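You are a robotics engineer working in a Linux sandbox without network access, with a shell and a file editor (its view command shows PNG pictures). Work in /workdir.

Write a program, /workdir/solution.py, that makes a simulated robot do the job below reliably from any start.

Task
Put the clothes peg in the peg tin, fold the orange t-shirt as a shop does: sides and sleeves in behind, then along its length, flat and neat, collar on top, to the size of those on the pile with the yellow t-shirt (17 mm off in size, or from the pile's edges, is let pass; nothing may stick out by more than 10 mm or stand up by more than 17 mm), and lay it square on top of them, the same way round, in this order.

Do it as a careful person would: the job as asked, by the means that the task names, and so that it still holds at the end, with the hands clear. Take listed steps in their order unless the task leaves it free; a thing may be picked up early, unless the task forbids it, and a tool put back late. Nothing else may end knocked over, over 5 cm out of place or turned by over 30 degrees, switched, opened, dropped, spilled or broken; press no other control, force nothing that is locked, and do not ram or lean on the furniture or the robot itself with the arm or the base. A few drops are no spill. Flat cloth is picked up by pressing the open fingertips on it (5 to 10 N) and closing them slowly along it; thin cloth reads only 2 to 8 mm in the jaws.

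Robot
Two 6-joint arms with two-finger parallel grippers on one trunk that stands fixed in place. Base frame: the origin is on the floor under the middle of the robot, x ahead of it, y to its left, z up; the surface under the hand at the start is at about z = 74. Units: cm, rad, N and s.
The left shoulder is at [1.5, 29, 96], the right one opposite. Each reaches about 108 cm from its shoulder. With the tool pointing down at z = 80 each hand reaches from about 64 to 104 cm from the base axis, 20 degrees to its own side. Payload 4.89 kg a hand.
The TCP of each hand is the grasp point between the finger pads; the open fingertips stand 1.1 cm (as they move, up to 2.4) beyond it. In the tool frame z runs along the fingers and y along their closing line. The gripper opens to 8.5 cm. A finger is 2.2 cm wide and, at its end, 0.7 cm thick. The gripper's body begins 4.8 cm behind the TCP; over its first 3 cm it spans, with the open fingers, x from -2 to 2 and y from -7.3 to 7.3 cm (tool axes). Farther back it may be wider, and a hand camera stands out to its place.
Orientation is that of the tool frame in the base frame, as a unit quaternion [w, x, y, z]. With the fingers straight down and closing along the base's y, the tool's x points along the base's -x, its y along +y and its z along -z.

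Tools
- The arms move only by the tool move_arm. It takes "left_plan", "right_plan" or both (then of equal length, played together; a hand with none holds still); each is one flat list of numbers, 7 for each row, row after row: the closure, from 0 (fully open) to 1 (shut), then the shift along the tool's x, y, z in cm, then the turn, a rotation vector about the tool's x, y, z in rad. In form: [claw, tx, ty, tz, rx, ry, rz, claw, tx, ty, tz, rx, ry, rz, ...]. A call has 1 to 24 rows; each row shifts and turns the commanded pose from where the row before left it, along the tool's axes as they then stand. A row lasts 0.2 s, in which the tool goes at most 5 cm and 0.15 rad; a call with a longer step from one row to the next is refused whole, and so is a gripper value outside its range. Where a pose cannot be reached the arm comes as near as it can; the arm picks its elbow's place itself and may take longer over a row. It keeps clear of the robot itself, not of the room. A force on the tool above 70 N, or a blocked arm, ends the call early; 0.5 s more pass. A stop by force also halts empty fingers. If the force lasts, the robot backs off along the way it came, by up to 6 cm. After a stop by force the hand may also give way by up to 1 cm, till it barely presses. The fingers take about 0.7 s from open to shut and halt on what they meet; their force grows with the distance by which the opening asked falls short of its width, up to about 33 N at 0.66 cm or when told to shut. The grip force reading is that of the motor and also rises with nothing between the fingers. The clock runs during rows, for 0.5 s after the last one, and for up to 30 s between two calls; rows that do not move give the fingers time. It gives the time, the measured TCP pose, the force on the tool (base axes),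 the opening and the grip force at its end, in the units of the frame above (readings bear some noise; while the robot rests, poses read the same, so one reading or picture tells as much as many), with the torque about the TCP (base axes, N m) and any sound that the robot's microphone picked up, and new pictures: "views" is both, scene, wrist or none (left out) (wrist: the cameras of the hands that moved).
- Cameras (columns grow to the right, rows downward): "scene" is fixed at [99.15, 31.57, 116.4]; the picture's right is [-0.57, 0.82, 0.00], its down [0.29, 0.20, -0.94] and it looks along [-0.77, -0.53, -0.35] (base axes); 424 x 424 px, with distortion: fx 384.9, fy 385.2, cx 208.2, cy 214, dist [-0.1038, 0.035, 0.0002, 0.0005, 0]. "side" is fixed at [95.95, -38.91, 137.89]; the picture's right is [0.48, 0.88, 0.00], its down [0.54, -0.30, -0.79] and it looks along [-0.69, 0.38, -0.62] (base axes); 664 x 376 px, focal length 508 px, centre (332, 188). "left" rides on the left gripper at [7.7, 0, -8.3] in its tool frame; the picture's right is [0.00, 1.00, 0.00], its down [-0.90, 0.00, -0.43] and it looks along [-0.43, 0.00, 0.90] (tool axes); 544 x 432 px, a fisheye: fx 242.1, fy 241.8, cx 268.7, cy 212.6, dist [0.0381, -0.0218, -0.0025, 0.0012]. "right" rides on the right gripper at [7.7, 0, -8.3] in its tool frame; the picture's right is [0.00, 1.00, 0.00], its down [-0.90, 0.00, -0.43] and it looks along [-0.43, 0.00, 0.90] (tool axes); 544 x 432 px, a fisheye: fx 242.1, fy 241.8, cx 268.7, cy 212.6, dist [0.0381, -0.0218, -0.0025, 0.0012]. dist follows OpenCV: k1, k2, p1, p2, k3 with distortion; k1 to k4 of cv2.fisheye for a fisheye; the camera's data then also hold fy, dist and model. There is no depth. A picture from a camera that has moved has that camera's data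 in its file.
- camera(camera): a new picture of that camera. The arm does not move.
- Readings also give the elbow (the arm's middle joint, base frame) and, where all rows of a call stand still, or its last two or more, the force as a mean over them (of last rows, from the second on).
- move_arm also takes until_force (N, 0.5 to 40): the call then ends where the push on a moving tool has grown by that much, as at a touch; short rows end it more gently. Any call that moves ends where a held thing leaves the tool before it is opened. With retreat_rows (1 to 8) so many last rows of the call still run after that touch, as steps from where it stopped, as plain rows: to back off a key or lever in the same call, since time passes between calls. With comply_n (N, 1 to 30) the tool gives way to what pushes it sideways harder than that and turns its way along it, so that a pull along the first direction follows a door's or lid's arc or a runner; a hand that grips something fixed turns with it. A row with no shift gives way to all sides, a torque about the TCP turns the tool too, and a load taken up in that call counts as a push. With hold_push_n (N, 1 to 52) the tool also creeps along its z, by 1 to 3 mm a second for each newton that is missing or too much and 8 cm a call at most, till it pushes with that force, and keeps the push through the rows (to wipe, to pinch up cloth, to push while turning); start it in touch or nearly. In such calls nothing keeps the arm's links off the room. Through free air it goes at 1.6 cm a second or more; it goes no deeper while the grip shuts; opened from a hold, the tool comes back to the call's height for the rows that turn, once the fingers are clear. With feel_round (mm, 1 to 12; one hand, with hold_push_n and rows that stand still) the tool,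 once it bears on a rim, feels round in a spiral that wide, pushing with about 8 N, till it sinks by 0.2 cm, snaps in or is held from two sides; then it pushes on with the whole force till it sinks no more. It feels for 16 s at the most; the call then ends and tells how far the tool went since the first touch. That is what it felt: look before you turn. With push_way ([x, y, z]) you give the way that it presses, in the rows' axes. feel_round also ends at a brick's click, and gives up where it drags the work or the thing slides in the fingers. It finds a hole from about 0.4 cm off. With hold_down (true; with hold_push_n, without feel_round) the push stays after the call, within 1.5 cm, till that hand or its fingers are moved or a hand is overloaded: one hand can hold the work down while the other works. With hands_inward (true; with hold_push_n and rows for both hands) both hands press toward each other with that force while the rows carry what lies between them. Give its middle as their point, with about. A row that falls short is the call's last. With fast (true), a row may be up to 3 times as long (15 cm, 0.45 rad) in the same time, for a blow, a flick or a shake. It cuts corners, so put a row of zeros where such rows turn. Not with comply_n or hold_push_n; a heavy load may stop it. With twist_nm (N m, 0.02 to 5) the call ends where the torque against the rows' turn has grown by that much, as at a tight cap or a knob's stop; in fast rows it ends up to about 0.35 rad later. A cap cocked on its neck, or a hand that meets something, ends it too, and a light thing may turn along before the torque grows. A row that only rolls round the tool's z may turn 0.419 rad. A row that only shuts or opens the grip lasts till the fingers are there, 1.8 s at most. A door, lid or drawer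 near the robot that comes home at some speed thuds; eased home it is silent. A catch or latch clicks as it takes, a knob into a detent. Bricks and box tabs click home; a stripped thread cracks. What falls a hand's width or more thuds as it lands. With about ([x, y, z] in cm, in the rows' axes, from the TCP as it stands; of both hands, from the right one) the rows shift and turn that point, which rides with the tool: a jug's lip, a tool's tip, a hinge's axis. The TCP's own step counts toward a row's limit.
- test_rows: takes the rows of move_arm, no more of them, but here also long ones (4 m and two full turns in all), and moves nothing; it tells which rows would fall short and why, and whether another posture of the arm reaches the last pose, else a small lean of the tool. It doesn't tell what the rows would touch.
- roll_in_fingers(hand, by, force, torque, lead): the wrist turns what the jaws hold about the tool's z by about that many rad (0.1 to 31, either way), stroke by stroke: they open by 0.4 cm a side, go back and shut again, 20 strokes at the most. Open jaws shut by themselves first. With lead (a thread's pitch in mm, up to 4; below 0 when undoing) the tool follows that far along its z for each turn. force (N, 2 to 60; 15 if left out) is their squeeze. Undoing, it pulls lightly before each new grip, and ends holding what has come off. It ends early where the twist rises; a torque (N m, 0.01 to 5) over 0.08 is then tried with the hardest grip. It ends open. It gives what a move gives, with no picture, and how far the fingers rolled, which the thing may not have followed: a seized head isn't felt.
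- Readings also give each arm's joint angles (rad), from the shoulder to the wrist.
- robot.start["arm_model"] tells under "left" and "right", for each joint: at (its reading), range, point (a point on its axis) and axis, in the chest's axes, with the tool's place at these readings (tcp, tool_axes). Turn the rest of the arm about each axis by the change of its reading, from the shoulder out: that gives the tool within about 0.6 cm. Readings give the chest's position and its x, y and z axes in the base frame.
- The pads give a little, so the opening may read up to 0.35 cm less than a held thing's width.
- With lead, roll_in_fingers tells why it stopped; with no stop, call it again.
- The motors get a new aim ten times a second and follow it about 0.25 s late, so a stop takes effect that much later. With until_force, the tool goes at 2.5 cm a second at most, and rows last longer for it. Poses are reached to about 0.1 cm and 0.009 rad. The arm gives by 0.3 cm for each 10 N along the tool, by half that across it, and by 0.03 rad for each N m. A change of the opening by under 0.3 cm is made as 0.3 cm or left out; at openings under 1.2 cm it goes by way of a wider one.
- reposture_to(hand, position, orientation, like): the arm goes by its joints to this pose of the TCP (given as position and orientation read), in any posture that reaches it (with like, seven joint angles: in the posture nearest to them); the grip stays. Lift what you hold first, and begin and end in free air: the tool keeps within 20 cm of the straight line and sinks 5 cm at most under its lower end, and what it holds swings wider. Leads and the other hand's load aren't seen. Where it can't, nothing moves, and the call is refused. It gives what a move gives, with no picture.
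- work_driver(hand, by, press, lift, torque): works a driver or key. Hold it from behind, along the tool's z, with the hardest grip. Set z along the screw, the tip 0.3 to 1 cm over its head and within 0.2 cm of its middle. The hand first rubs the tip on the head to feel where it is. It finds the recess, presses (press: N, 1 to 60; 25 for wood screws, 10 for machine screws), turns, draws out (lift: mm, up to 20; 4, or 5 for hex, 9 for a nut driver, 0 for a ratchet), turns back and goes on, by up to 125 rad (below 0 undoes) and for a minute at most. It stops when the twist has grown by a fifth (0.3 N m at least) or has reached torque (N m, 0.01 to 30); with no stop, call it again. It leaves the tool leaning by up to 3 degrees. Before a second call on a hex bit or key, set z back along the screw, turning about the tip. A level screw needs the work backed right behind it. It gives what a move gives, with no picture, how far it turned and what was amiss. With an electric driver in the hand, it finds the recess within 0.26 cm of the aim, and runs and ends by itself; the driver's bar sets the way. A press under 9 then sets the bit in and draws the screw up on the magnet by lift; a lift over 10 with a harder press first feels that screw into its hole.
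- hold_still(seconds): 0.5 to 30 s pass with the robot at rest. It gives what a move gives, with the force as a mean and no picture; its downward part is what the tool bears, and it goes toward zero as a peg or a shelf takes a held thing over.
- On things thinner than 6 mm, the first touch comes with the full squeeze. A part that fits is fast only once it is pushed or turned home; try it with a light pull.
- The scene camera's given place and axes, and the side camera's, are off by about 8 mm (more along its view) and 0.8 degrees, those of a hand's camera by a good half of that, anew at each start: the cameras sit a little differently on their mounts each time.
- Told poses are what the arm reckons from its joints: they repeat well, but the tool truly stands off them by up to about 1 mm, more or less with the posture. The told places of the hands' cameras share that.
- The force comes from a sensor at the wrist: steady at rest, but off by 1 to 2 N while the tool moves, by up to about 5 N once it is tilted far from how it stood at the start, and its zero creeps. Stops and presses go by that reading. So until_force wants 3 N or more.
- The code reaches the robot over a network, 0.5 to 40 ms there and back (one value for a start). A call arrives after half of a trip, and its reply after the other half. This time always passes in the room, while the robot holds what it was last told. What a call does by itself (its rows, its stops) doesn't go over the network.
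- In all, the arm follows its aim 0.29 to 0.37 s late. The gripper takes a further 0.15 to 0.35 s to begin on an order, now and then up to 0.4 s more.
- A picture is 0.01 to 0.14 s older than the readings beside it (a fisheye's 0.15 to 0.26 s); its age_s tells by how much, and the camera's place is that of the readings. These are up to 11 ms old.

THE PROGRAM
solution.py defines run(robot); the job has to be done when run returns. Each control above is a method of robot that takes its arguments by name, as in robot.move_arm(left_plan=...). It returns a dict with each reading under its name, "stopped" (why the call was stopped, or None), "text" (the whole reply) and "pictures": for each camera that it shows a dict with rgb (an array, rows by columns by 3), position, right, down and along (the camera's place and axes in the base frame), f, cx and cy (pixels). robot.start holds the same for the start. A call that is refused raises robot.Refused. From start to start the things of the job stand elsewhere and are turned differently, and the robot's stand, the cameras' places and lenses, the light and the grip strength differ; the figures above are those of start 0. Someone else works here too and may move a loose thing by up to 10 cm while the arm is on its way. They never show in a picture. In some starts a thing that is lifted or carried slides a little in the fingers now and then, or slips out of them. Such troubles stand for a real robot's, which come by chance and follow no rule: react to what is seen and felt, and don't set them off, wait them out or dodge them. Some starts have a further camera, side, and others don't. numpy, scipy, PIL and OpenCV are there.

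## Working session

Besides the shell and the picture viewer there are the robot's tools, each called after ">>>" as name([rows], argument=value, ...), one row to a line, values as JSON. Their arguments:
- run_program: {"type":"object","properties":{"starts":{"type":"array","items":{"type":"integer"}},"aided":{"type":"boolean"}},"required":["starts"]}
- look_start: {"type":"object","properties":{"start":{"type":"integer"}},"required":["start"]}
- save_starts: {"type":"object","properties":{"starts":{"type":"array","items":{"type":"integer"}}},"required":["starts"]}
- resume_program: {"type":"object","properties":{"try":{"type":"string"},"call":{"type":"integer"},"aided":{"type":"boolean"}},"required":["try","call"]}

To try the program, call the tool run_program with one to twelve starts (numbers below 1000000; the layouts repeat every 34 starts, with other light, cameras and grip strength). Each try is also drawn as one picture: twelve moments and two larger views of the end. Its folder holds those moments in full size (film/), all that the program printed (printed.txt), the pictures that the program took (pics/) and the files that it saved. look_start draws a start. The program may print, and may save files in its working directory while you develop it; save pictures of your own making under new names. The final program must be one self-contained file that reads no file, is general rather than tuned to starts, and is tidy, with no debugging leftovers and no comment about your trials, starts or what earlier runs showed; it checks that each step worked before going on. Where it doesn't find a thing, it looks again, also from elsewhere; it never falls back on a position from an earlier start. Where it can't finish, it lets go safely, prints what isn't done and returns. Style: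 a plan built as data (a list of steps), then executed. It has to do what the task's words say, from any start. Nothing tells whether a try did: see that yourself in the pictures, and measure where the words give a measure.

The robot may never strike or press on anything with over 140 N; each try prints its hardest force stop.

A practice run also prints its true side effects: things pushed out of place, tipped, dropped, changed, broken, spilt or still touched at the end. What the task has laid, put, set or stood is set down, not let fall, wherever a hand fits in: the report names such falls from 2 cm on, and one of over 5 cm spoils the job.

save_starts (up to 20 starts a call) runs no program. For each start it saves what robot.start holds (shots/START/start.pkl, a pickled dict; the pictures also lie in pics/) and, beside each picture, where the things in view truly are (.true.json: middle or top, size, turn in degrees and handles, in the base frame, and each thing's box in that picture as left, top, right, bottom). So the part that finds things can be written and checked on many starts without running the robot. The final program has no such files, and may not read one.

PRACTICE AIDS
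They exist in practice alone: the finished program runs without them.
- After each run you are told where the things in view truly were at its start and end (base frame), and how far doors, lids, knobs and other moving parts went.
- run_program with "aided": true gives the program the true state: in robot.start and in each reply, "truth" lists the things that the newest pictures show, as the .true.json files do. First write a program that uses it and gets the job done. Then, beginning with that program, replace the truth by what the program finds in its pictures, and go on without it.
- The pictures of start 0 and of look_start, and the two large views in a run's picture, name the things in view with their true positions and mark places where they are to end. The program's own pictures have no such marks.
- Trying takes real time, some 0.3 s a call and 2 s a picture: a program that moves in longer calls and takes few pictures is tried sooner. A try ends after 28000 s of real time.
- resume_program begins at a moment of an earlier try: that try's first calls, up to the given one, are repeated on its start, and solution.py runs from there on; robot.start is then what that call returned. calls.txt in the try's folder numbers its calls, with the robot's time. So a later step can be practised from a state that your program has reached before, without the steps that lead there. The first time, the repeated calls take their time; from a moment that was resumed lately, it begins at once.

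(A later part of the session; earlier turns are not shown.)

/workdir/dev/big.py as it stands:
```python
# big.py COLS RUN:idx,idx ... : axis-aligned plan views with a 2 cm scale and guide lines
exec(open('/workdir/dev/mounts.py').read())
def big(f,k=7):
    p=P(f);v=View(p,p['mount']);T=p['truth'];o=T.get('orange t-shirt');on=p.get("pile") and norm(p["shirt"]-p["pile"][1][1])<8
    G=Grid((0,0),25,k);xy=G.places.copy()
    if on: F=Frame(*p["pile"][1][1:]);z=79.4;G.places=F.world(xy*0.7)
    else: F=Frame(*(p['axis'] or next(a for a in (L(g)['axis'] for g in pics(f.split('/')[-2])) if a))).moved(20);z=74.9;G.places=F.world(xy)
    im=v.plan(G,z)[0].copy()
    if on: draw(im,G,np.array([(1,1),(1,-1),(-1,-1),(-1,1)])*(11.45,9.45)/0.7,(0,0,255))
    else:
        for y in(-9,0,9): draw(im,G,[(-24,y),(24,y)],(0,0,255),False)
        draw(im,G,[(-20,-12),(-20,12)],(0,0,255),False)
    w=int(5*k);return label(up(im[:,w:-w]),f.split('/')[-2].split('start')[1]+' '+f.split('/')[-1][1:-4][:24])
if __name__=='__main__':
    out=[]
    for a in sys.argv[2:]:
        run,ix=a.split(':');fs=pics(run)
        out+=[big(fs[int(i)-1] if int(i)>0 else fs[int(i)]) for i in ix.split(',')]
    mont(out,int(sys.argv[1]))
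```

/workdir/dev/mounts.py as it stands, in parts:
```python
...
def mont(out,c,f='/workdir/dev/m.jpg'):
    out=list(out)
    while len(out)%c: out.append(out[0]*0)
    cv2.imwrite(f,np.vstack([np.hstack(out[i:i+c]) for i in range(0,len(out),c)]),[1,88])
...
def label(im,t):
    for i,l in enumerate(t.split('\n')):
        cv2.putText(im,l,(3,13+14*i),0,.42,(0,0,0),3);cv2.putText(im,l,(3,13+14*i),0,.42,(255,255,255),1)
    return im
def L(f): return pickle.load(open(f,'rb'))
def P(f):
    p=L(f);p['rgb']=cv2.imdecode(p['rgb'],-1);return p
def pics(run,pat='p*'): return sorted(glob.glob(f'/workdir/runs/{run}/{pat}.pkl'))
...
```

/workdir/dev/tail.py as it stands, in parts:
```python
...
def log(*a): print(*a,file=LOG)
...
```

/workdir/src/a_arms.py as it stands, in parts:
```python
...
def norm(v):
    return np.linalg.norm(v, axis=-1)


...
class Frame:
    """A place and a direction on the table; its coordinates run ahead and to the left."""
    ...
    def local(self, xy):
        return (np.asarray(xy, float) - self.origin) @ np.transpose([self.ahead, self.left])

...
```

View /workdir/dev/m.jpg

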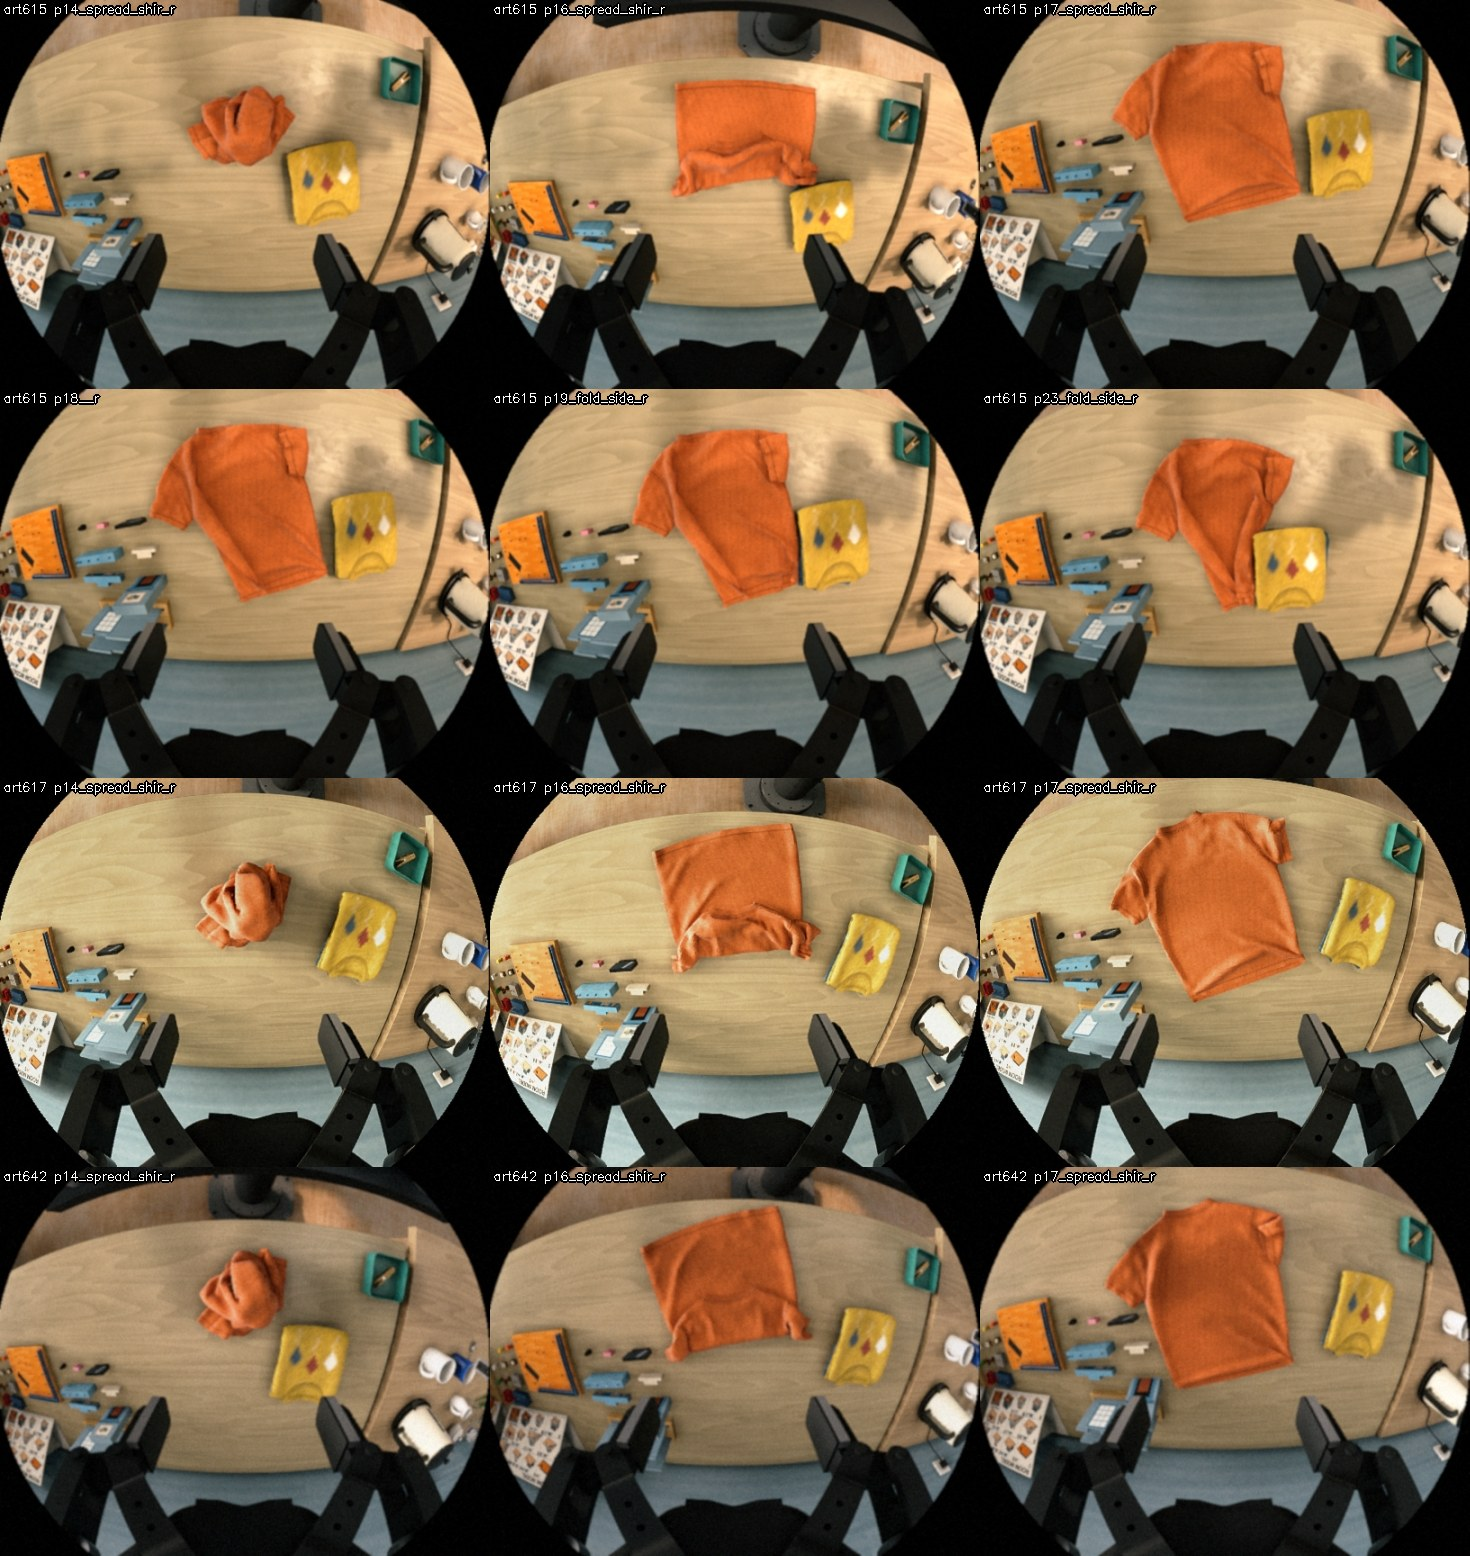

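```bash
cd /workdir && python -c "
exec(open('dev/mounts.py').read())
for run in ('055_start617','055_start642'):
    last={}
    for f in pics(run):
        T=L(f)['truth']
        for k,t in T.items():
            c=np.array(t['centre'])
            if k in last and norm(c-last[k])>0.5 and 'shirt' not in k: print(run,f.split('/')[-1],k,last[k],c)
            last[k]=c
    print({k:(t['centre'],t.get('size')) for k,t in L(pics(run)[8])['truth'].items()})
fs=[pics('055_start617')[i] for i in (16,17,18,20,21,22)]+[pics('055_start642')[i] for i in (15,16,17,18,19,23)]
mont([label(cv2.resize(P(f)['rgb'][60:330,30:330,::-1],None,fx=1.6,fy=1.6),f[-28:]) for f in fs],3)
"; grep -h "room_for\|find_flat\|TXT\|pinch {" runs/055_start617/log.txt runs/055_start642/log.txt | cut -c1-200
```

```text
055_start617 p12_put_peg_in__l.pkl clothes peg [40.6  0.7 74.8] [46.8 18.9 90.8]
055_start617 p13__l.pkl clothes peg [46.8 18.9 90.8] [43.3 19.5 75.2]
055_start617 p22_fold_sleeve_r.pkl miniature television [ 68.5 -56.   76.7] [ 66.4 -57.4  74.6]
{'clothes peg': ([40.6, 0.7, 74.8], [7.6, 1.8, 1.6]), 'orange t-shirt': ([59.1, -20.9, 77.2], None), 'folded yellow t-shirt': ([66.1, 7.6, 77.1], [18.9, 22.9, 2.1]), 'peg tin': ([43.0, 19.8, 76.0], [11.0, 11.0, 4.0]), 'folded blue t-shirt': ([67.1, 7.3, 75.0], [18.9, 22.9, 2.1]), 'mug': ([65.0, 43.0, 80.7], [11.6, 7.8, 9.5]), 'miniature television': ([68.5, -56.0, 76.7], [6.8, 1.4, 5.4]), 'miniature window shade': ([76.3, -54.0, 75.4], [6.6, 2.1, 2.8]), 'miniature canvas': ([68.5, -65.5, 75.3], [2.4, 1.2, 2.6]), 'miniature cabinet': ([76.5, -68.0, 76.8], [13.5, 2.4, 5.7]), 'miniature fireplace': ([84.2, -54.0, 81.5], [8.4, 3.0, 15.0]), 'miniature bookshelf': ([83.8, -69.0, 75.4], [13.0, 3.1, 2.8]), 'kettle switch': ([79.3, 42.3, 79.8], None), 'miniature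 window wall': ([92.4, -61.5, 82.1], [19.2, 0.8, 15.0])}
055_start642 p07_survey_r.pkl mug [60.  69.  80.7] [60.  53.  80.7]
055_start642 p12_put_peg_in__l.pkl clothes peg [34.6 19.  74.8] [41.1 29.5 90.8]
055_start642 p13__l.pkl clothes peg [41.1 29.5 90.8] [37.7 30.5 75.2]
055_start642 p14_spread_shir_r.pkl mug [60.  53.  80.7] [60.  69.  80.7]
055_start642 p15_spread_shir-stretch_out_l.pkl mug [60.  69.  80.7] [60.  53.  80.7]
055_start642 p17_spread_shir_r.pkl miniature fireplace [ 79.2 -44.   81.5] [ 83.7 -43.3  81.6]
055_start642 p18_fold_side_r.pkl miniature fireplace [ 83.7 -43.3  81.6] [ 84.1 -43.7  81.6]
055_start642 p19__r.pkl miniature fireplace [ 84.1 -43.7  81.6] [ 84.3 -44.7  81.6]
055_start642 p31__l.pkl mug [60.  53.  80.7] [60.  69.  80.7]
055_start642 p33_pat_flat-relief_l.pkl mug [60.  69.  80.7] [60.  53.  80.7]
{'clothes peg': ([34.6, 19.0, 74.8], [7.6, 1.8, 1.6]), 'orange t-shirt': ([44.6, -3.8, 77.2], None), 'mug': ([60.0, 53.0, 80.7], [11.6, 7.8, 9.5]), 'kettle switch': ([74.3, 52.3, 79.8], None), 'kettle lid': ([84.1, 57.5, 97.5], None), 'peg tin': ([37.8, 30.5, 76.0], [11.0, 11.0, 4.0]), 'kettle': ([84.0, 54.7, 87.4], [21.9, 15.6, 19.6]), 'folded yellow t-shirt': ([62.4, 12.7, 77.1], [18.9, 22.9, 2.1]), 'folded blue t-shirt': ([63.4, 12.6, 75.0], [18.9, 22.9, 2.1]), 'kettle base': ([84.0, 57.8, 77.1], [17.9, 17.9, 2.3]), 'miniature television': ([63.5, -46.0, 76.7], [6.8, 1.4, 5.4]), 'miniature window shade': ([71.3, -44.0, 75.4], [6.6, 2.1, 2.8]), 'miniature canvas': ([63.5, -55.5, 75.3], [2.4, 1.2, 2.6]), 'miniature fireplace': ([79.2, -44.0, 81.5], [8.4, 3.0, 15.0]), 'miniature cabinet': ([71.5, -58.0, 76.8], [13.5, 2.4, 5.7])}
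   find_flat_shirt -> None
     room_for -> F([50.7, -9.3],-90.0)
    [34] 71.4s pinch {r:B([66.1, -28.5],out-135)} 4.20 0.20
    [44] 92.5s pinch {l:B([45.2, -11.3],out-180)} 4.20
     room_for -> F([30.7, -29.3],5.0)
   find_flat_shirt -> None
     room_for -> F([43.7, -34.3],20.0)
    [61] 122.9s pinch {l:B([37.1, -15.3],out-169) r:B([43.0, -43.9],out-169)} 3.20
   find_flat_shirt -> F([44.1, -36.7],21.7)
    [78] 157.8s pinch {r:B([86.7, -34.9],out-68)} 2.80
    [89] 176.6s pinch {r:B([75.9, -8.4],out112)} 2.80
    [100] 197.8s pinch {r:B([53.2, -16.9],out90)} 2.80
    [112] 217.2s pinch {r:B([65.7, -49.8],out-47)} 2.80
  [122] 235.1s pinch {l:B([80.1, -16.7],out22) r:B([84.8, -26.6],out22)} 3.20 0.30
  [136] 263.2s pinch {l:B([57.9, -24.6],out22) r:B([62.8, -36.7],out22)} 5.00 0.40
TXT 164 stopped in row 10 (left hand): the force on the tool changed[-0.4, -0.1, 4.0][0.2, -0.8, 0.3][68.54, 7.38, 81.79][56.28, -28.12, 106.31]
TXT 168 stopped in row 10 (left hand): the force on the tool changed[-0.6, 0.0, 4.0][0.4, -0.7, 0.4][67.75, 3.54, 81.72][56.28, -28.12, 106.31]
TXT 172 stopped in row 10 (left hand): the force on the tool changed[0.3, -0.3, 4.3][0.1, -0.8, 0.4][69.52, 11.74, 81.79][56.29, -28.11, 106.31]
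   find_flat_shirt -> None
     room_for -> F([45.9, -4.4],-90.0)
    [34] 67.1s pinch {r:B([51.8, -10.6],out-133)} 4.20 0.20
    [45] 88.8s pinch {l:B([47.9, -5.0],out-180)} 4.20
     room_for -> F([25.9, -26.4],10.0)
   find_flat_shirt -> None
     room_for -> F([37.9, -26.4],10.0)
    [63] 118.8s pinch {l:B([31.1, -13.0],out-164) r:B([39.2, -41.1],out-164)} 3.20
   find_flat_shirt -> F([38.9, -30.1],14.1)
    [80] 155.9s pinch {r:B([80.6, -34.1],out-76)} 2.80
TXT 83 stopped in row 3 (right hand): the force on the tool changed[0.1, 0.4, 0.0][0.0, -0.2, -0.6][48.29, 16.75, 106.28][80.97, -35.43, 79.93]
TXT 91 stopped in row 3 (right hand): the force on the tool changed[-0.3, 0.3, 0.2][0.5, -1.1, 1.7][48.29, 16.75, 106.28][80.98, -35.69, 80.64]
    [101] 183.9s pinch {r:B([80.6, -34.1],out-76)} 2.80
TXT 104 stopped in row 5 (right hand): the force on the tool changed[-0.1, 0.5, -0.4][0.4, 0.1, 0.1][48.3, 16.74, 106.27][80.79, -35.35, 79.04]
    [127] 217.4s pinch {r:B([74.3, -6.9],out104)} 2.80
    [138] 235.9s pinch {r:B([49.5, -13.0],out82)} 2.80
    [149] 254.1s pinch {r:B([58.4, -44.7],out-55)} 2.80
  [161] 272.7s pinch {l:B([76.9, -14.7],out13) r:B([79.9, -25.4],out13)} 3.20 0.30
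  [176] 300.1s pinch {l:B([53.5, -19.6],out13) r:B([56.3, -31.6],out13)} 5.00 0.40
TXT 179 stopped in row 8 (left hand): the force on the tool changed [0.3, 0.6, 4.0][0.0, 0.0, 3.2][55.75, -19.28, 77.17][58.79, -31.07, 77.2]
TXT 199 stopped in row 9 (left hand): the force on the tool changed [-0.7, 0.9, 3.6][0.9, 0.5, -0.2][64.46, 7.71, 81.47][52.31, -23.5, 106.33]
```

View /workdir/dev/m.jpg

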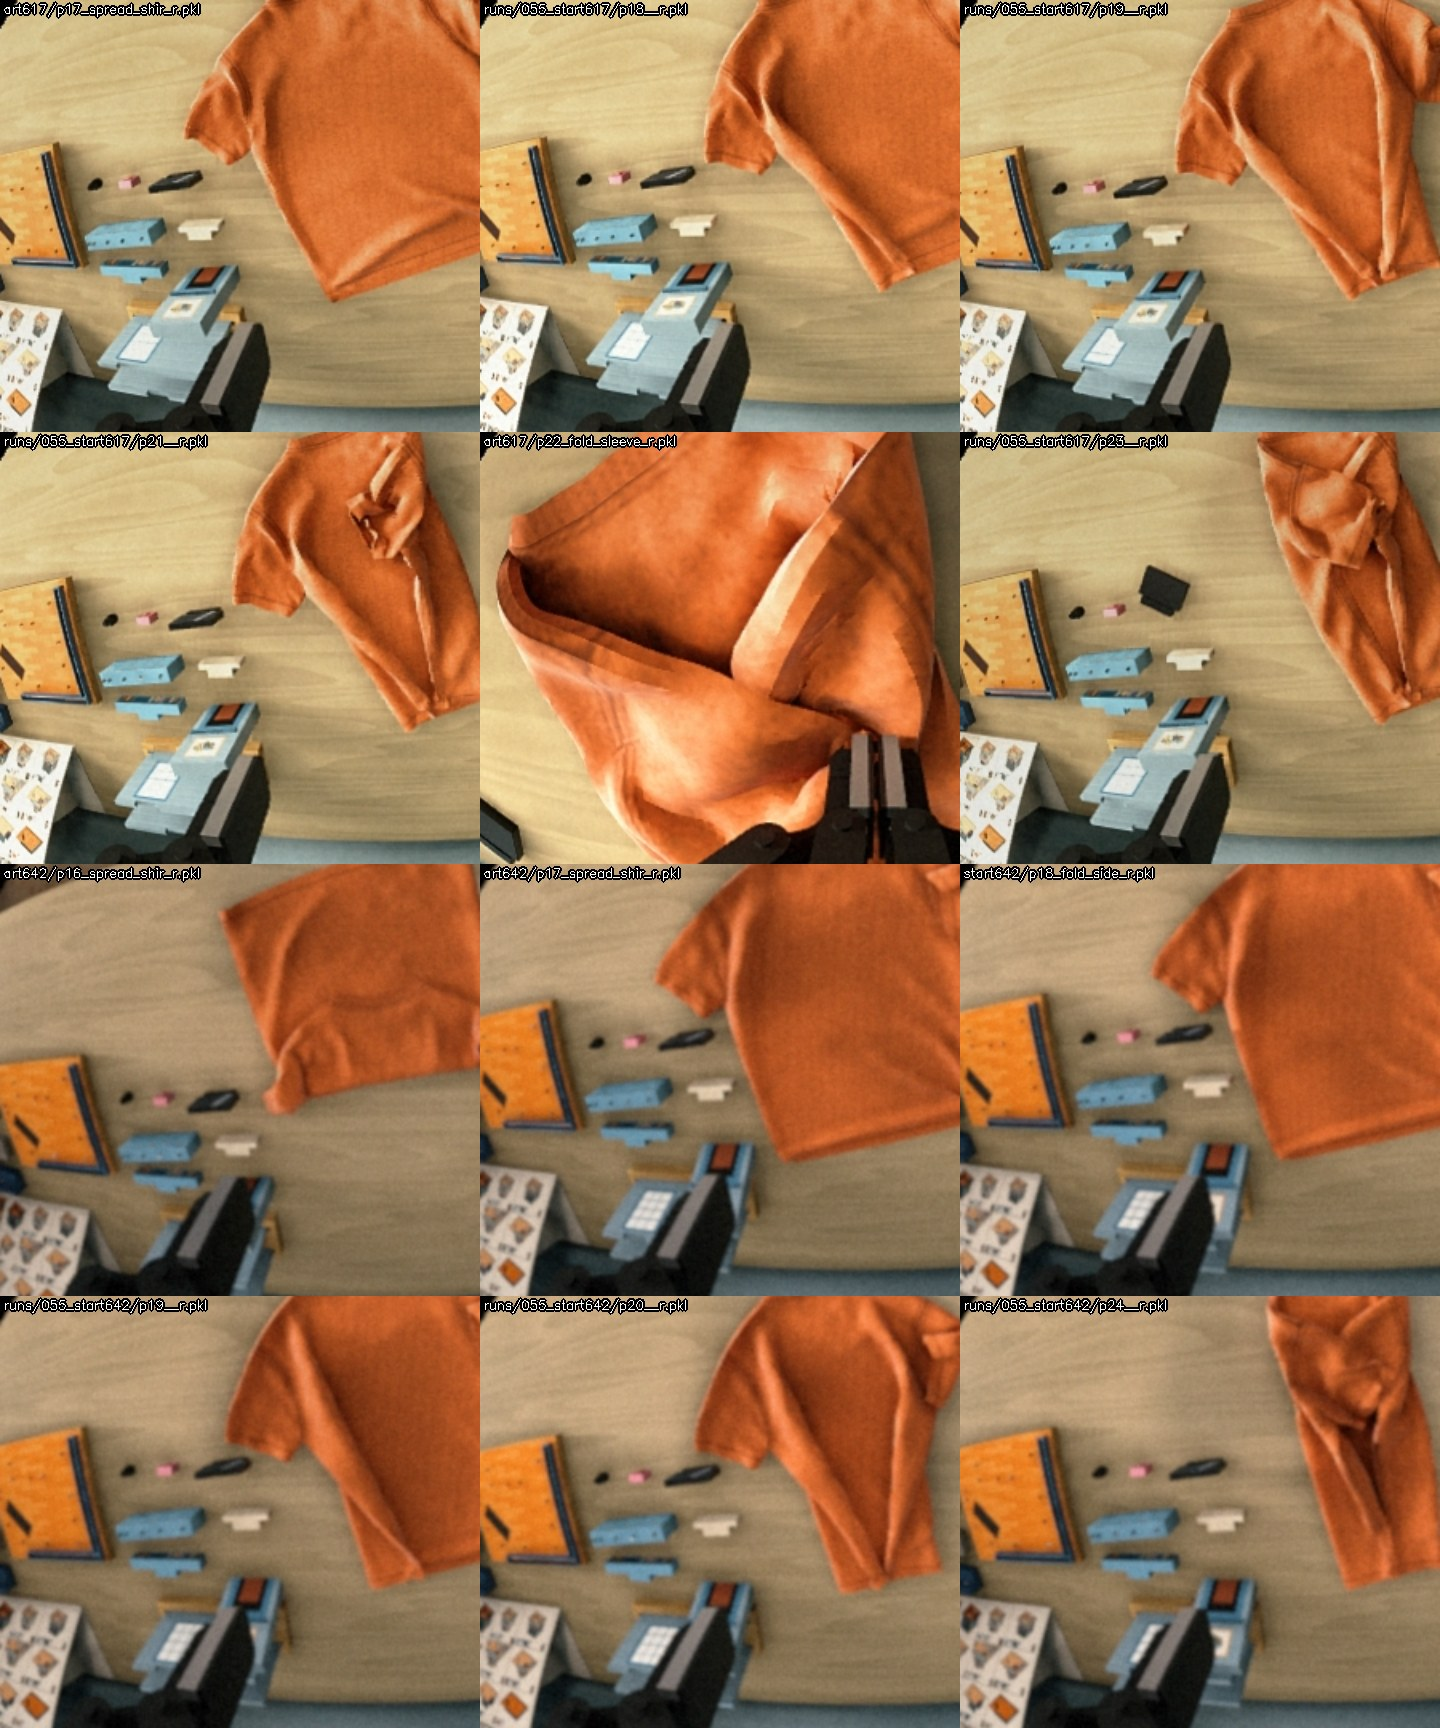

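```bash
cd /workdir && cat > dev/lay6.py <<'E'
exec(open('/workdir/dev/mounts.py').read());import re
for run in sorted(glob.glob('/workdir/runs/05[2-5]_*')):
    try: t=open(run+'/log.txt').read()
    except: continue
    ms=list(re.finditer(r'lay_by_hem S\S+ \S+ F\(\[(\S+), (\S+)\],(\S+)\)\n.*?room_for -> F\(\[(\S+), (\S+)\],(\S+)\).*?easiest_axes -> (\{.*?\}).*?let_go \{l:\[.*?T(\S+) n(\S+) .*?find_flat_shirt -> (None|F\(\[(\S+), (\S+)\],(\S+)\))',t,re.S))
    for m in ms:
        F=Frame((float(m[4]),float(m[5])),float(m[6]))
        if m[10]=='None': print(run[-3:],'None');continue
        A=Frame((float(m[11]),float(m[12])),float(m[13]));c=np.array(eval(m[8]))[:,:2]
        print(run[-3:],'L%2d'%(int(run.split('start')[1])%34),'hem%5.0f'%float(m[3]),'lay',F.origin,F.angle,'neck',F.local(A.origin).round(1),'ang%.1f'%(A.angle-F.angle),'hemc',F.local(c[:2]).round(1).tolist(),m[7])
E
python dev/lay6.py; sed -n 1,140p src/a_arms.py
```

```text
511 L 1 hem  166 lay [ 44. -28.] 25.0 neck [ 0.  -1.7] ang2.5 hemc [[40.6, 15.8], [42.0, -15.0]] {l:yaw-104,lean0 r:yaw-104,lean8}
518 L 8 hem -179 lay [ 60.2 -33.3] 39.0 neck [-0.7 -0.5] ang0.3 hemc [[40.7, 16.1], [41.6, -16.0]] {l:yaw-89,lean0 r:yaw-89,lean0}
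519 L 9 hem -178 lay [ 42.6 -38.2] 15.0 neck [-0.7  0.1] ang-1.1 hemc [[40.8, 15.2], [41.1, -16.1]] {l:yaw-87,lean0 r:yaw-87,lean0}
525 L15 hem -172 lay [ 57.7 -31.6] 35.0 neck [-0.5  1.3] ang-2.1 hemc [[42.0, 15.7], [41.4, -15.8]] {l:yaw-82,lean0 r:yaw-82,lean0}
526 L16 hem -160 lay [ 52.9 -46.5] 30.0 neck [0.1 1.6] ang-2.6 hemc [[43.0, 14.8], [41.1, -16.0]] {l:yaw-70,lean0 r:yaw-70,lean0}
527 L17 hem -161 lay [ 43.7 -39. ] 20.0 neck [-0.5  0.1] ang-1.0 hemc [[40.8, 15.8], [41.5, -16.3]] {l:yaw-71,lean0 r:yaw-71,lean0}
529 L19 hem -175 lay [ 50.6 -45.9] 25.0 neck [ 0.4 -1.3] ang0.5 hemc [[42.0, 14.9], [41.7, -15.9]] {l:yaw-85,lean0 r:yaw-85,lean0}
531 None
531 L21 hem   13 lay [ 39.  -41.8] 11.0 neck [-0.7 -0.6] ang1.0 hemc [[40.8, 15.1], [41.9, -15.3]] {l:yaw-77,lean12 r:yaw-77,lean0}
535 None
535 L25 hem    3 lay [53.6 -0. ] 0.0 neck [-1.2 -0.2] ang0.9 hemc [[41.9, 16.5], [42.5, -14.8]] {l:yaw-87,lean16 r:yaw-95,lean16}
538 L28 hem  164 lay [ 49.8 -41.5] 25.0 neck [ 0.7 -0.6] ang-0.3 hemc [[42.3, 14.4], [43.0, -15.7]] {l:yaw-106,lean0 r:yaw-106,lean0}
539 L29 hem -167 lay [ 47.9 -48.1] 25.0 neck [ 0.2 -0.9] ang1.5 hemc [[40.1, 15.8], [41.8, -15.3]] {l:yaw-77,lean0 r:yaw-77,lean0}
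542 L32 hem -160 lay [ 65.8 -39.8] 45.0 neck [ 0.6 -0.1] ang0.5 hemc [[42.6, 15.9], [41.7, -15.6]] {l:yaw-70,lean0 r:yaw-70,lean0}
544 L 0 hem -164 lay [ 44.7 -38.2] 20.0 neck [0.1 1.5] ang-3.8 hemc [[43.3, 14.9], [41.5, -16.6]] {l:yaw-74,lean0 r:yaw-74,lean0}
544 None
546 L 2 hem -168 lay [ 44. -45.] 25.0 neck [ 1.1 -1.3] ang0.6 hemc [[42.5, 14.8], [43.0, -15.9]] {l:yaw-78,lean0 r:yaw-78,lean0}
546 None
549 L 5 hem -165 lay [ 43.7 -34.2] 20.0 neck [-0.5  0.8] ang-2.1 hemc [[41.1, 15.7], [40.6, -16.2]] {l:yaw-75,lean0 r:yaw-75,lean0}
550 L 6 hem -169 lay [ 44.6 -34.2] 25.0 neck [ 0.2 -0.7] ang0.8 hemc [[41.5, 16.2], [42.7, -15.5]] {l:yaw-79,lean0 r:yaw-79,lean0}
550 None
556 L12 hem  177 lay [ 45.4 -30.2] 25.0 neck [-0.4  0.5] ang-0.8 hemc [[40.6, 16.5], [40.9, -15.7]] {l:yaw-93,lean0 r:yaw-101,lean24}
556 None
559 L15 hem -176 lay [ 56.9 -32.3] 34.0 neck [-1.1 -0.4] ang-0.8 hemc [[40.8, 15.8], [41.6, -16.5]] {l:yaw-86,lean0 r:yaw-86,lean0}
561 L17 hem -162 lay [ 43.6 -39.1] 20.0 neck [-1.  -2.2] ang2.4 hemc [[40.0, 15.9], [41.2, -16.1]] {l:yaw-72,lean0 r:yaw-72,lean0}
563 L19 hem -177 lay [ 49.6 -47. ] 25.0 neck [-0.5 -2.9] ang3.0 hemc [[40.1, 15.7], [42.5, -15.8]] {l:yaw-87,lean0 r:yaw-87,lean0}
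563 None
563 L19 hem  172 lay [ 49.6 -47. ] 25.0 neck [-0.6  1.3] ang-2.0 hemc [[41.8, 15.9], [41.1, -15.9]] {l:yaw-98,lean0 r:yaw-98,lean0}
565 L21 hem  179 lay [ 37.7 -43.8] 10.0 neck [-0.4  0.6] ang-2.4 hemc [[42.1, 14.5], [41.4, -16.5]] {l:yaw-91,lean0 r:yaw-91,lean8}
568 L24 hem -161 lay [ 42.9 -29.9] 15.0 neck [ 0.8 -1. ] ang2.1 hemc [[42.5, 16.4], [43.0, -14.8]] {l:yaw-71,lean0 r:yaw-71,lean0}
569 L25 hem -174 lay [52.8 -1.7] 0.0 neck [-1.   0.1] ang-0.6 hemc [[40.7, 15.9], [40.7, -16.3]] {l:yaw-83,lean0 r:yaw-83,lean0}
573 L29 hem -170 lay [ 47.8 -49.1] 25.0 neck [-0.2 -2. ] ang2.0 hemc [[40.6, 15.4], [41.5, -16.0]] {l:yaw-80,lean0 r:yaw-80,lean0}
581 L 3 hem -176 lay [ 38.2 -31.9] 5.0 neck [ 0.7 -0.5] ang0.1 hemc [[43.2, 15.4], [42.1, -15.7]] {l:yaw-86,lean0 r:yaw-78,lean20}
582 L 4 hem -178 lay [ 60.7 -45.5] 45.0 neck [ 1. -2.] ang1.7 hemc [[40.7, 15.6], [43.0, -16.1]] {l:yaw-87,lean0 r:yaw-87,lean0}
585 L 7 hem -161 lay [ 43.8 -40.7] 20.0 neck [-0.7  1. ] ang-2.1 hemc [[41.5, 16.0], [41.0, -15.9]] {l:yaw-71,lean0 r:yaw-71,lean0}
588 L10 hem -173 lay [ 64.7 -49.5] 45.0 neck [ 0.8 -2.9] ang3.2 hemc [[40.5, 15.3], [42.6, -15.3]] {l:yaw-83,lean0 r:yaw-83,lean0}
589 None
589 L11 hem  174 lay [ 47.9 -45.8] 30.0 neck [ 0.1 -2.1] ang2.6 hemc [[40.5, 16.3], [42.6, -15.1]] {l:yaw-96,lean0 r:yaw-96,lean0}
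591 L13 hem  162 lay [ 43.4 -30.6] 19.0 neck [0.3 0.4] ang-0.4 hemc [[42.7, 15.5], [42.3, -15.4]] {l:yaw-108,lean0 r:yaw-108,lean0}
592 L14 hem -167 lay [ 48.7 -38.2] 25.0 neck [-0.4 -3. ] ang3.1 hemc [[40.5, 15.1], [41.0, -16.0]] {l:yaw-77,lean0 r:yaw-77,lean0}
595 L17 hem  178 lay [ 43.8 -39.9] 20.0 neck [ 0.4 -1.8] ang1.9 hemc [[40.8, 15.0], [42.6, -15.6]] {l:yaw-92,lean0 r:yaw-92,lean0}
596 L18 hem -177 lay [ 42.9 -32.6] 20.0 neck [-0.5  0.3] ang-0.8 hemc [[41.1, 14.6], [40.9, -15.5]] {l:yaw-87,lean0 r:yaw-87,lean0}
600 L22 hem -178 lay [ 46.8 -38.5] 25.0 neck [-0.6  1.8] ang-2.9 hemc [[42.5, 15.8], [40.8, -16.4]] {l:yaw-88,lean0 r:yaw-88,lean12}
601 L23 hem  179 lay [ 41.6 -37.4] 24.0 neck [ 1.  -1.5] ang-1.1 hemc [[43.1, 14.5], [43.3, -17.6]] {l:yaw-91,lean0 r:yaw-83,lean20}
605 L27 hem -174 lay [ 48.8 -38.8] 30.0 neck [ 0.5 -2.3] ang2.3 hemc [[40.8, 15.1], [42.5, -16.4]] {l:yaw-84,lean0 r:yaw-84,lean0}
612 L 0 hem -161 lay [ 48.8 -40.5] 25.0 neck [-0.4 -0.3] ang-1.0 hemc [[41.0, 15.3], [41.4, -16.8]] {l:yaw-71,lean0 r:yaw-71,lean0}
615 L 3 hem  180 lay [ 41.7 -34.7] 15.0 neck [ 0.9 -1.7] ang2.2 hemc [[41.7, 15.5], [42.1, -15.0]] {l:yaw-91,lean0 r:yaw-91,lean16}
617 L 5 hem -169 lay [ 43.7 -34.3] 20.0 neck [-0.4 -2.4] ang1.7 hemc [[40.3, 15.3], [41.8, -16.2]] {l:yaw-79,lean0 r:yaw-79,lean0}
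619 L 7 hem  174 lay [ 44.7 -40.7] 20.0 neck [-0.   0.5] ang-1.1 hemc [[42.0, 15.8], [41.6, -15.9]] {l:yaw-96,lean0 r:yaw-96,lean0}
624 L12 hem -175 lay [ 45.7 -30.2] 25.0 neck [ 0.2 -2.9] ang3.1 hemc [[41.8, 15.7], [43.0, -15.9]] {l:yaw-85,lean0 r:yaw-77,lean20}
632 L20 hem  180 lay [ 65.4 -50.3] 45.0 neck [ 0.1 -0.3] ang-0.5 hemc [[41.6, 15.5], [42.4, -16.0]] {l:yaw-90,lean0 r:yaw-90,lean0}
634 L22 hem  167 lay [ 45.5 -38.5] 24.0 neck [ 0.2 -1. ] ang1.5 hemc [[41.6, 16.2], [42.3, -15.3]] {l:yaw-103,lean0 r:yaw-103,lean0}
638 L26 hem -167 lay [ 52.7 -32.9] 30.0 neck [0.2 0.1] ang-1.0 hemc [[41.9, 15.9], [41.3, -16.2]] {l:yaw-77,lean0 r:yaw-77,lean0}
641 L29 hem -165 lay [ 47.9 -50.1] 25.0 neck [ 0.2 -1.9] ang1.8 hemc [[41.3, 15.5], [42.3, -16.0]] {l:yaw-75,lean0 r:yaw-75,lean0}
642 L30 hem -164 lay [ 37.9 -26.4] 10.0 neck [ 0.3 -3.8] ang4.1 hemc [[41.3, 15.5], [43.8, -16.4]] {l:yaw-74,lean0 r:yaw-74,lean0}
643 L31 hem  177 lay [ 69.7 -41.9] 50.0 neck [0.  1.7] ang-1.9 hemc [[42.1, 15.8], [41.9, -15.9]] {l:yaw-93,lean0 r:yaw-93,lean0}
645 L33 hem -160 lay [ 45.1 -29.2] 26.0 neck [-0.3 -1. ] ang1.0 hemc [[41.1, 15.4], [41.9, -15.9]] {l:yaw-70,lean0 r:yaw-70,lean0}
"""Puts the clothes peg in its tin, folds the orange t-shirt as a shop does and lays it on the pile.

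Lengths are in cm and in the base frame; angles are in degrees unless said otherwise.
"""
import itertools
import re
from collections import namedtuple
from functools import partial

import cv2
import numpy as np
from scipy import ndimage, optimize
from scipy.spatial.transform import Rotation

TABLE = 74.0
UP = np.array([0.0, 0.0, 1.0])


class Trouble(Exception):
    """A step did not work out."""


class Missed(Trouble):
    """A step did not get hold of the cloth, which lies as it did."""


# ---------------------------------------------------------------- geometry

def norm(v):
    return np.linalg.norm(v, axis=-1)


def unit(v):
    return np.asarray(v, float) / (norm(v)[..., None] + 1e-12)


def heading(degrees):
    return np.array([np.cos(np.radians(degrees)), np.sin(np.radians(degrees))])


def bearing(v):
    return np.degrees(np.arctan2(v[1], v[0]))


def across(v):
    """The level vector turned a quarter to the left."""
    return np.array([-v[1], v[0]])


def wrap(degrees):
    return (degrees + 180.0) % 360.0 - 180.0


def at(xy, z):
    return np.array([xy[0], xy[1], z], float)


def turned(rotvec):
    return Rotation.from_rotvec(rotvec).as_matrix()


def spaced(corners, step):
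    """Points along a line through the corners, about a step apart."""
    corners = np.asarray(corners, float)
    return np.vstack([np.linspace(a, b, max(1, round(norm(b - a) / step)), endpoint=False)
                      for a, b in zip(corners, corners[1:])] + [corners[-1:]])


def mirrored(half):
    """The whole of an outline from its left half."""
    half = np.asarray(half, float)
    return np.vstack([half, half[::-1] * (1, -1)])


class Frame:
    """A place and a direction on the table; its coordinates run ahead and to the left."""

    def __init__(self, origin, angle):
        self.origin, self.angle = np.asarray(origin, float), wrap(angle)
        self.ahead = heading(angle)
        self.left = across(self.ahead)

    def world(self, local):
        return self.origin + np.asarray(local, float) @ [self.ahead, self.left]

    def local(self, xy):
        return (np.asarray(xy, float) - self.origin) @ np.transpose([self.ahead, self.left])

    def moved(self, ahead, left=0.0, turn=0.0):
        return Frame(self.world((ahead, left)), self.angle + turn)


# ---------------------------------------------------------------- the arms

HANDS = ("left", "right")
SIDE = {"left": 1, "right": -1}
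OTHER = {"left": "right", "right": "left"}
SHOULDER = {"left": np.array([6.0, 42.0, 96.0]), "right": np.array([6.0, -42.0, 96.0])}
UPPER_ARM, FOREARM, WRIST_OFFSET, WRIST_LINK, HAND_LENGTH = 42.5, 39.2, 13.4, 10.0, 24.2
FINGER_TIP = 2.4                          # how far the nearly shut fingertips stand beyond the TCP
CAMERA = np.array([7.7, 0.0, -10.7])      # from the fingertips, in the tool's axes
FULL_OPENING = 8.5
HELD = 0.1                                # the least opening that tells of something in the jaws
ROW_SHIFT, ROW_TURN, ROWS_PER_CALL = 4.8, 0.145, 24
SWINGS = np.array([swing for swing in itertools.product(range(-75, 76, 3), repeat=2) if np.hypot(*swing) < 76])
BALL_RADII = np.array([1.8, 1.5, 3.0, 4.0, 4.0, 4.0, *[4.2] * 9, 6.0, *[7.5] * 6])

# Spare reach, wrist roll, the wrist's distance from the nearer shoulder's axis, and balls that cover camera, hand and arm.
Posture = namedtuple("Posture", "spare roll room balls")


def yawed(axes, degrees):
    return turned(np.radians(degrees) * UP) @ axes


def pointing_down(yaw):
    """Tool axes with the fingers down; at yaw 0 they close along y and the camera is on the robot's side."""
    return yawed(np.diag([-1.0, 1.0, -1.0]), yaw)


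def swung(axes, swing):
    """The tool's axes with the fingers swung by a level vector of degrees, or by each of an array of them."""
    return turned(np.radians(swing) @ [(0, -1, 0), (1, 0, 0)]) @ axes


def leaned(axes, degrees, toward):
    return swung(axes, np.multiply.outer(degrees, toward))


def yaw_of(axes):
    """The yaw that the tool has once it is stood upright."""
    slant = norm(axes[:2, 2])
    upright = leaned(axes, -np.degrees(np.arctan2(slant, -axes[2, 2])), unit(axes[:2, 2]))
    return bearing(-upright[:2, 0])


def outward_of(hand, xy):
    return unit(xy[:2] - SHOULDER[hand][:2])
```

```bash
cd /workdir && ls runs/055_start619/*.pkl | tail -22 | xargs -n1 basename | tr '\n' ' '; python - <<'E'
exec(open('/workdir/dev/big.py').read().split("if __name__")[0])
out=[]
for run in ('055_start619','055_start632','055_start641','055_start638'):
    fs=pics(run);i=max(k for k,f in enumerate(fs) if 'fold_sleeve' in f)
    j=max(k for k,f in enumerate(fs) if 'lay_on_pile' in f)
    out+=[big(fs[k],6) for k in (i-3,i-1,i+1,i+2)]+[big(fs[min(j+1,len(fs)-1)],6),big(fs[-1],6)]
mont(out,6)
E
```

```text
p21__r.pkl p22_fold_sleeve_r.pkl p23__r.pkl p24__r.pkl p25_draw_pile_n_l.pkl p26_lay_on_pile_r.pkl p27_lay_on_pile_l.pkl p28_lay_on_pile_l.pkl p29_lay_on_pile_r.pkl p30_lay_on_pile_l.pkl p31_lay_on_pile_r.pkl p32_lay_on_pile_l.pkl p33_lay_on_pile_r.pkl p34__l.pkl p35_pat_flat-relief_l.pkl p36_pat_flat-relief_l.pkl p37_pat_flat-relief_l.pkl p38_pat_flat-relief_l.pkl p39__l.pkl p40_end_l.pkl p41_end-relief_l.pkl p42_end-relief_l.pkl 
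```

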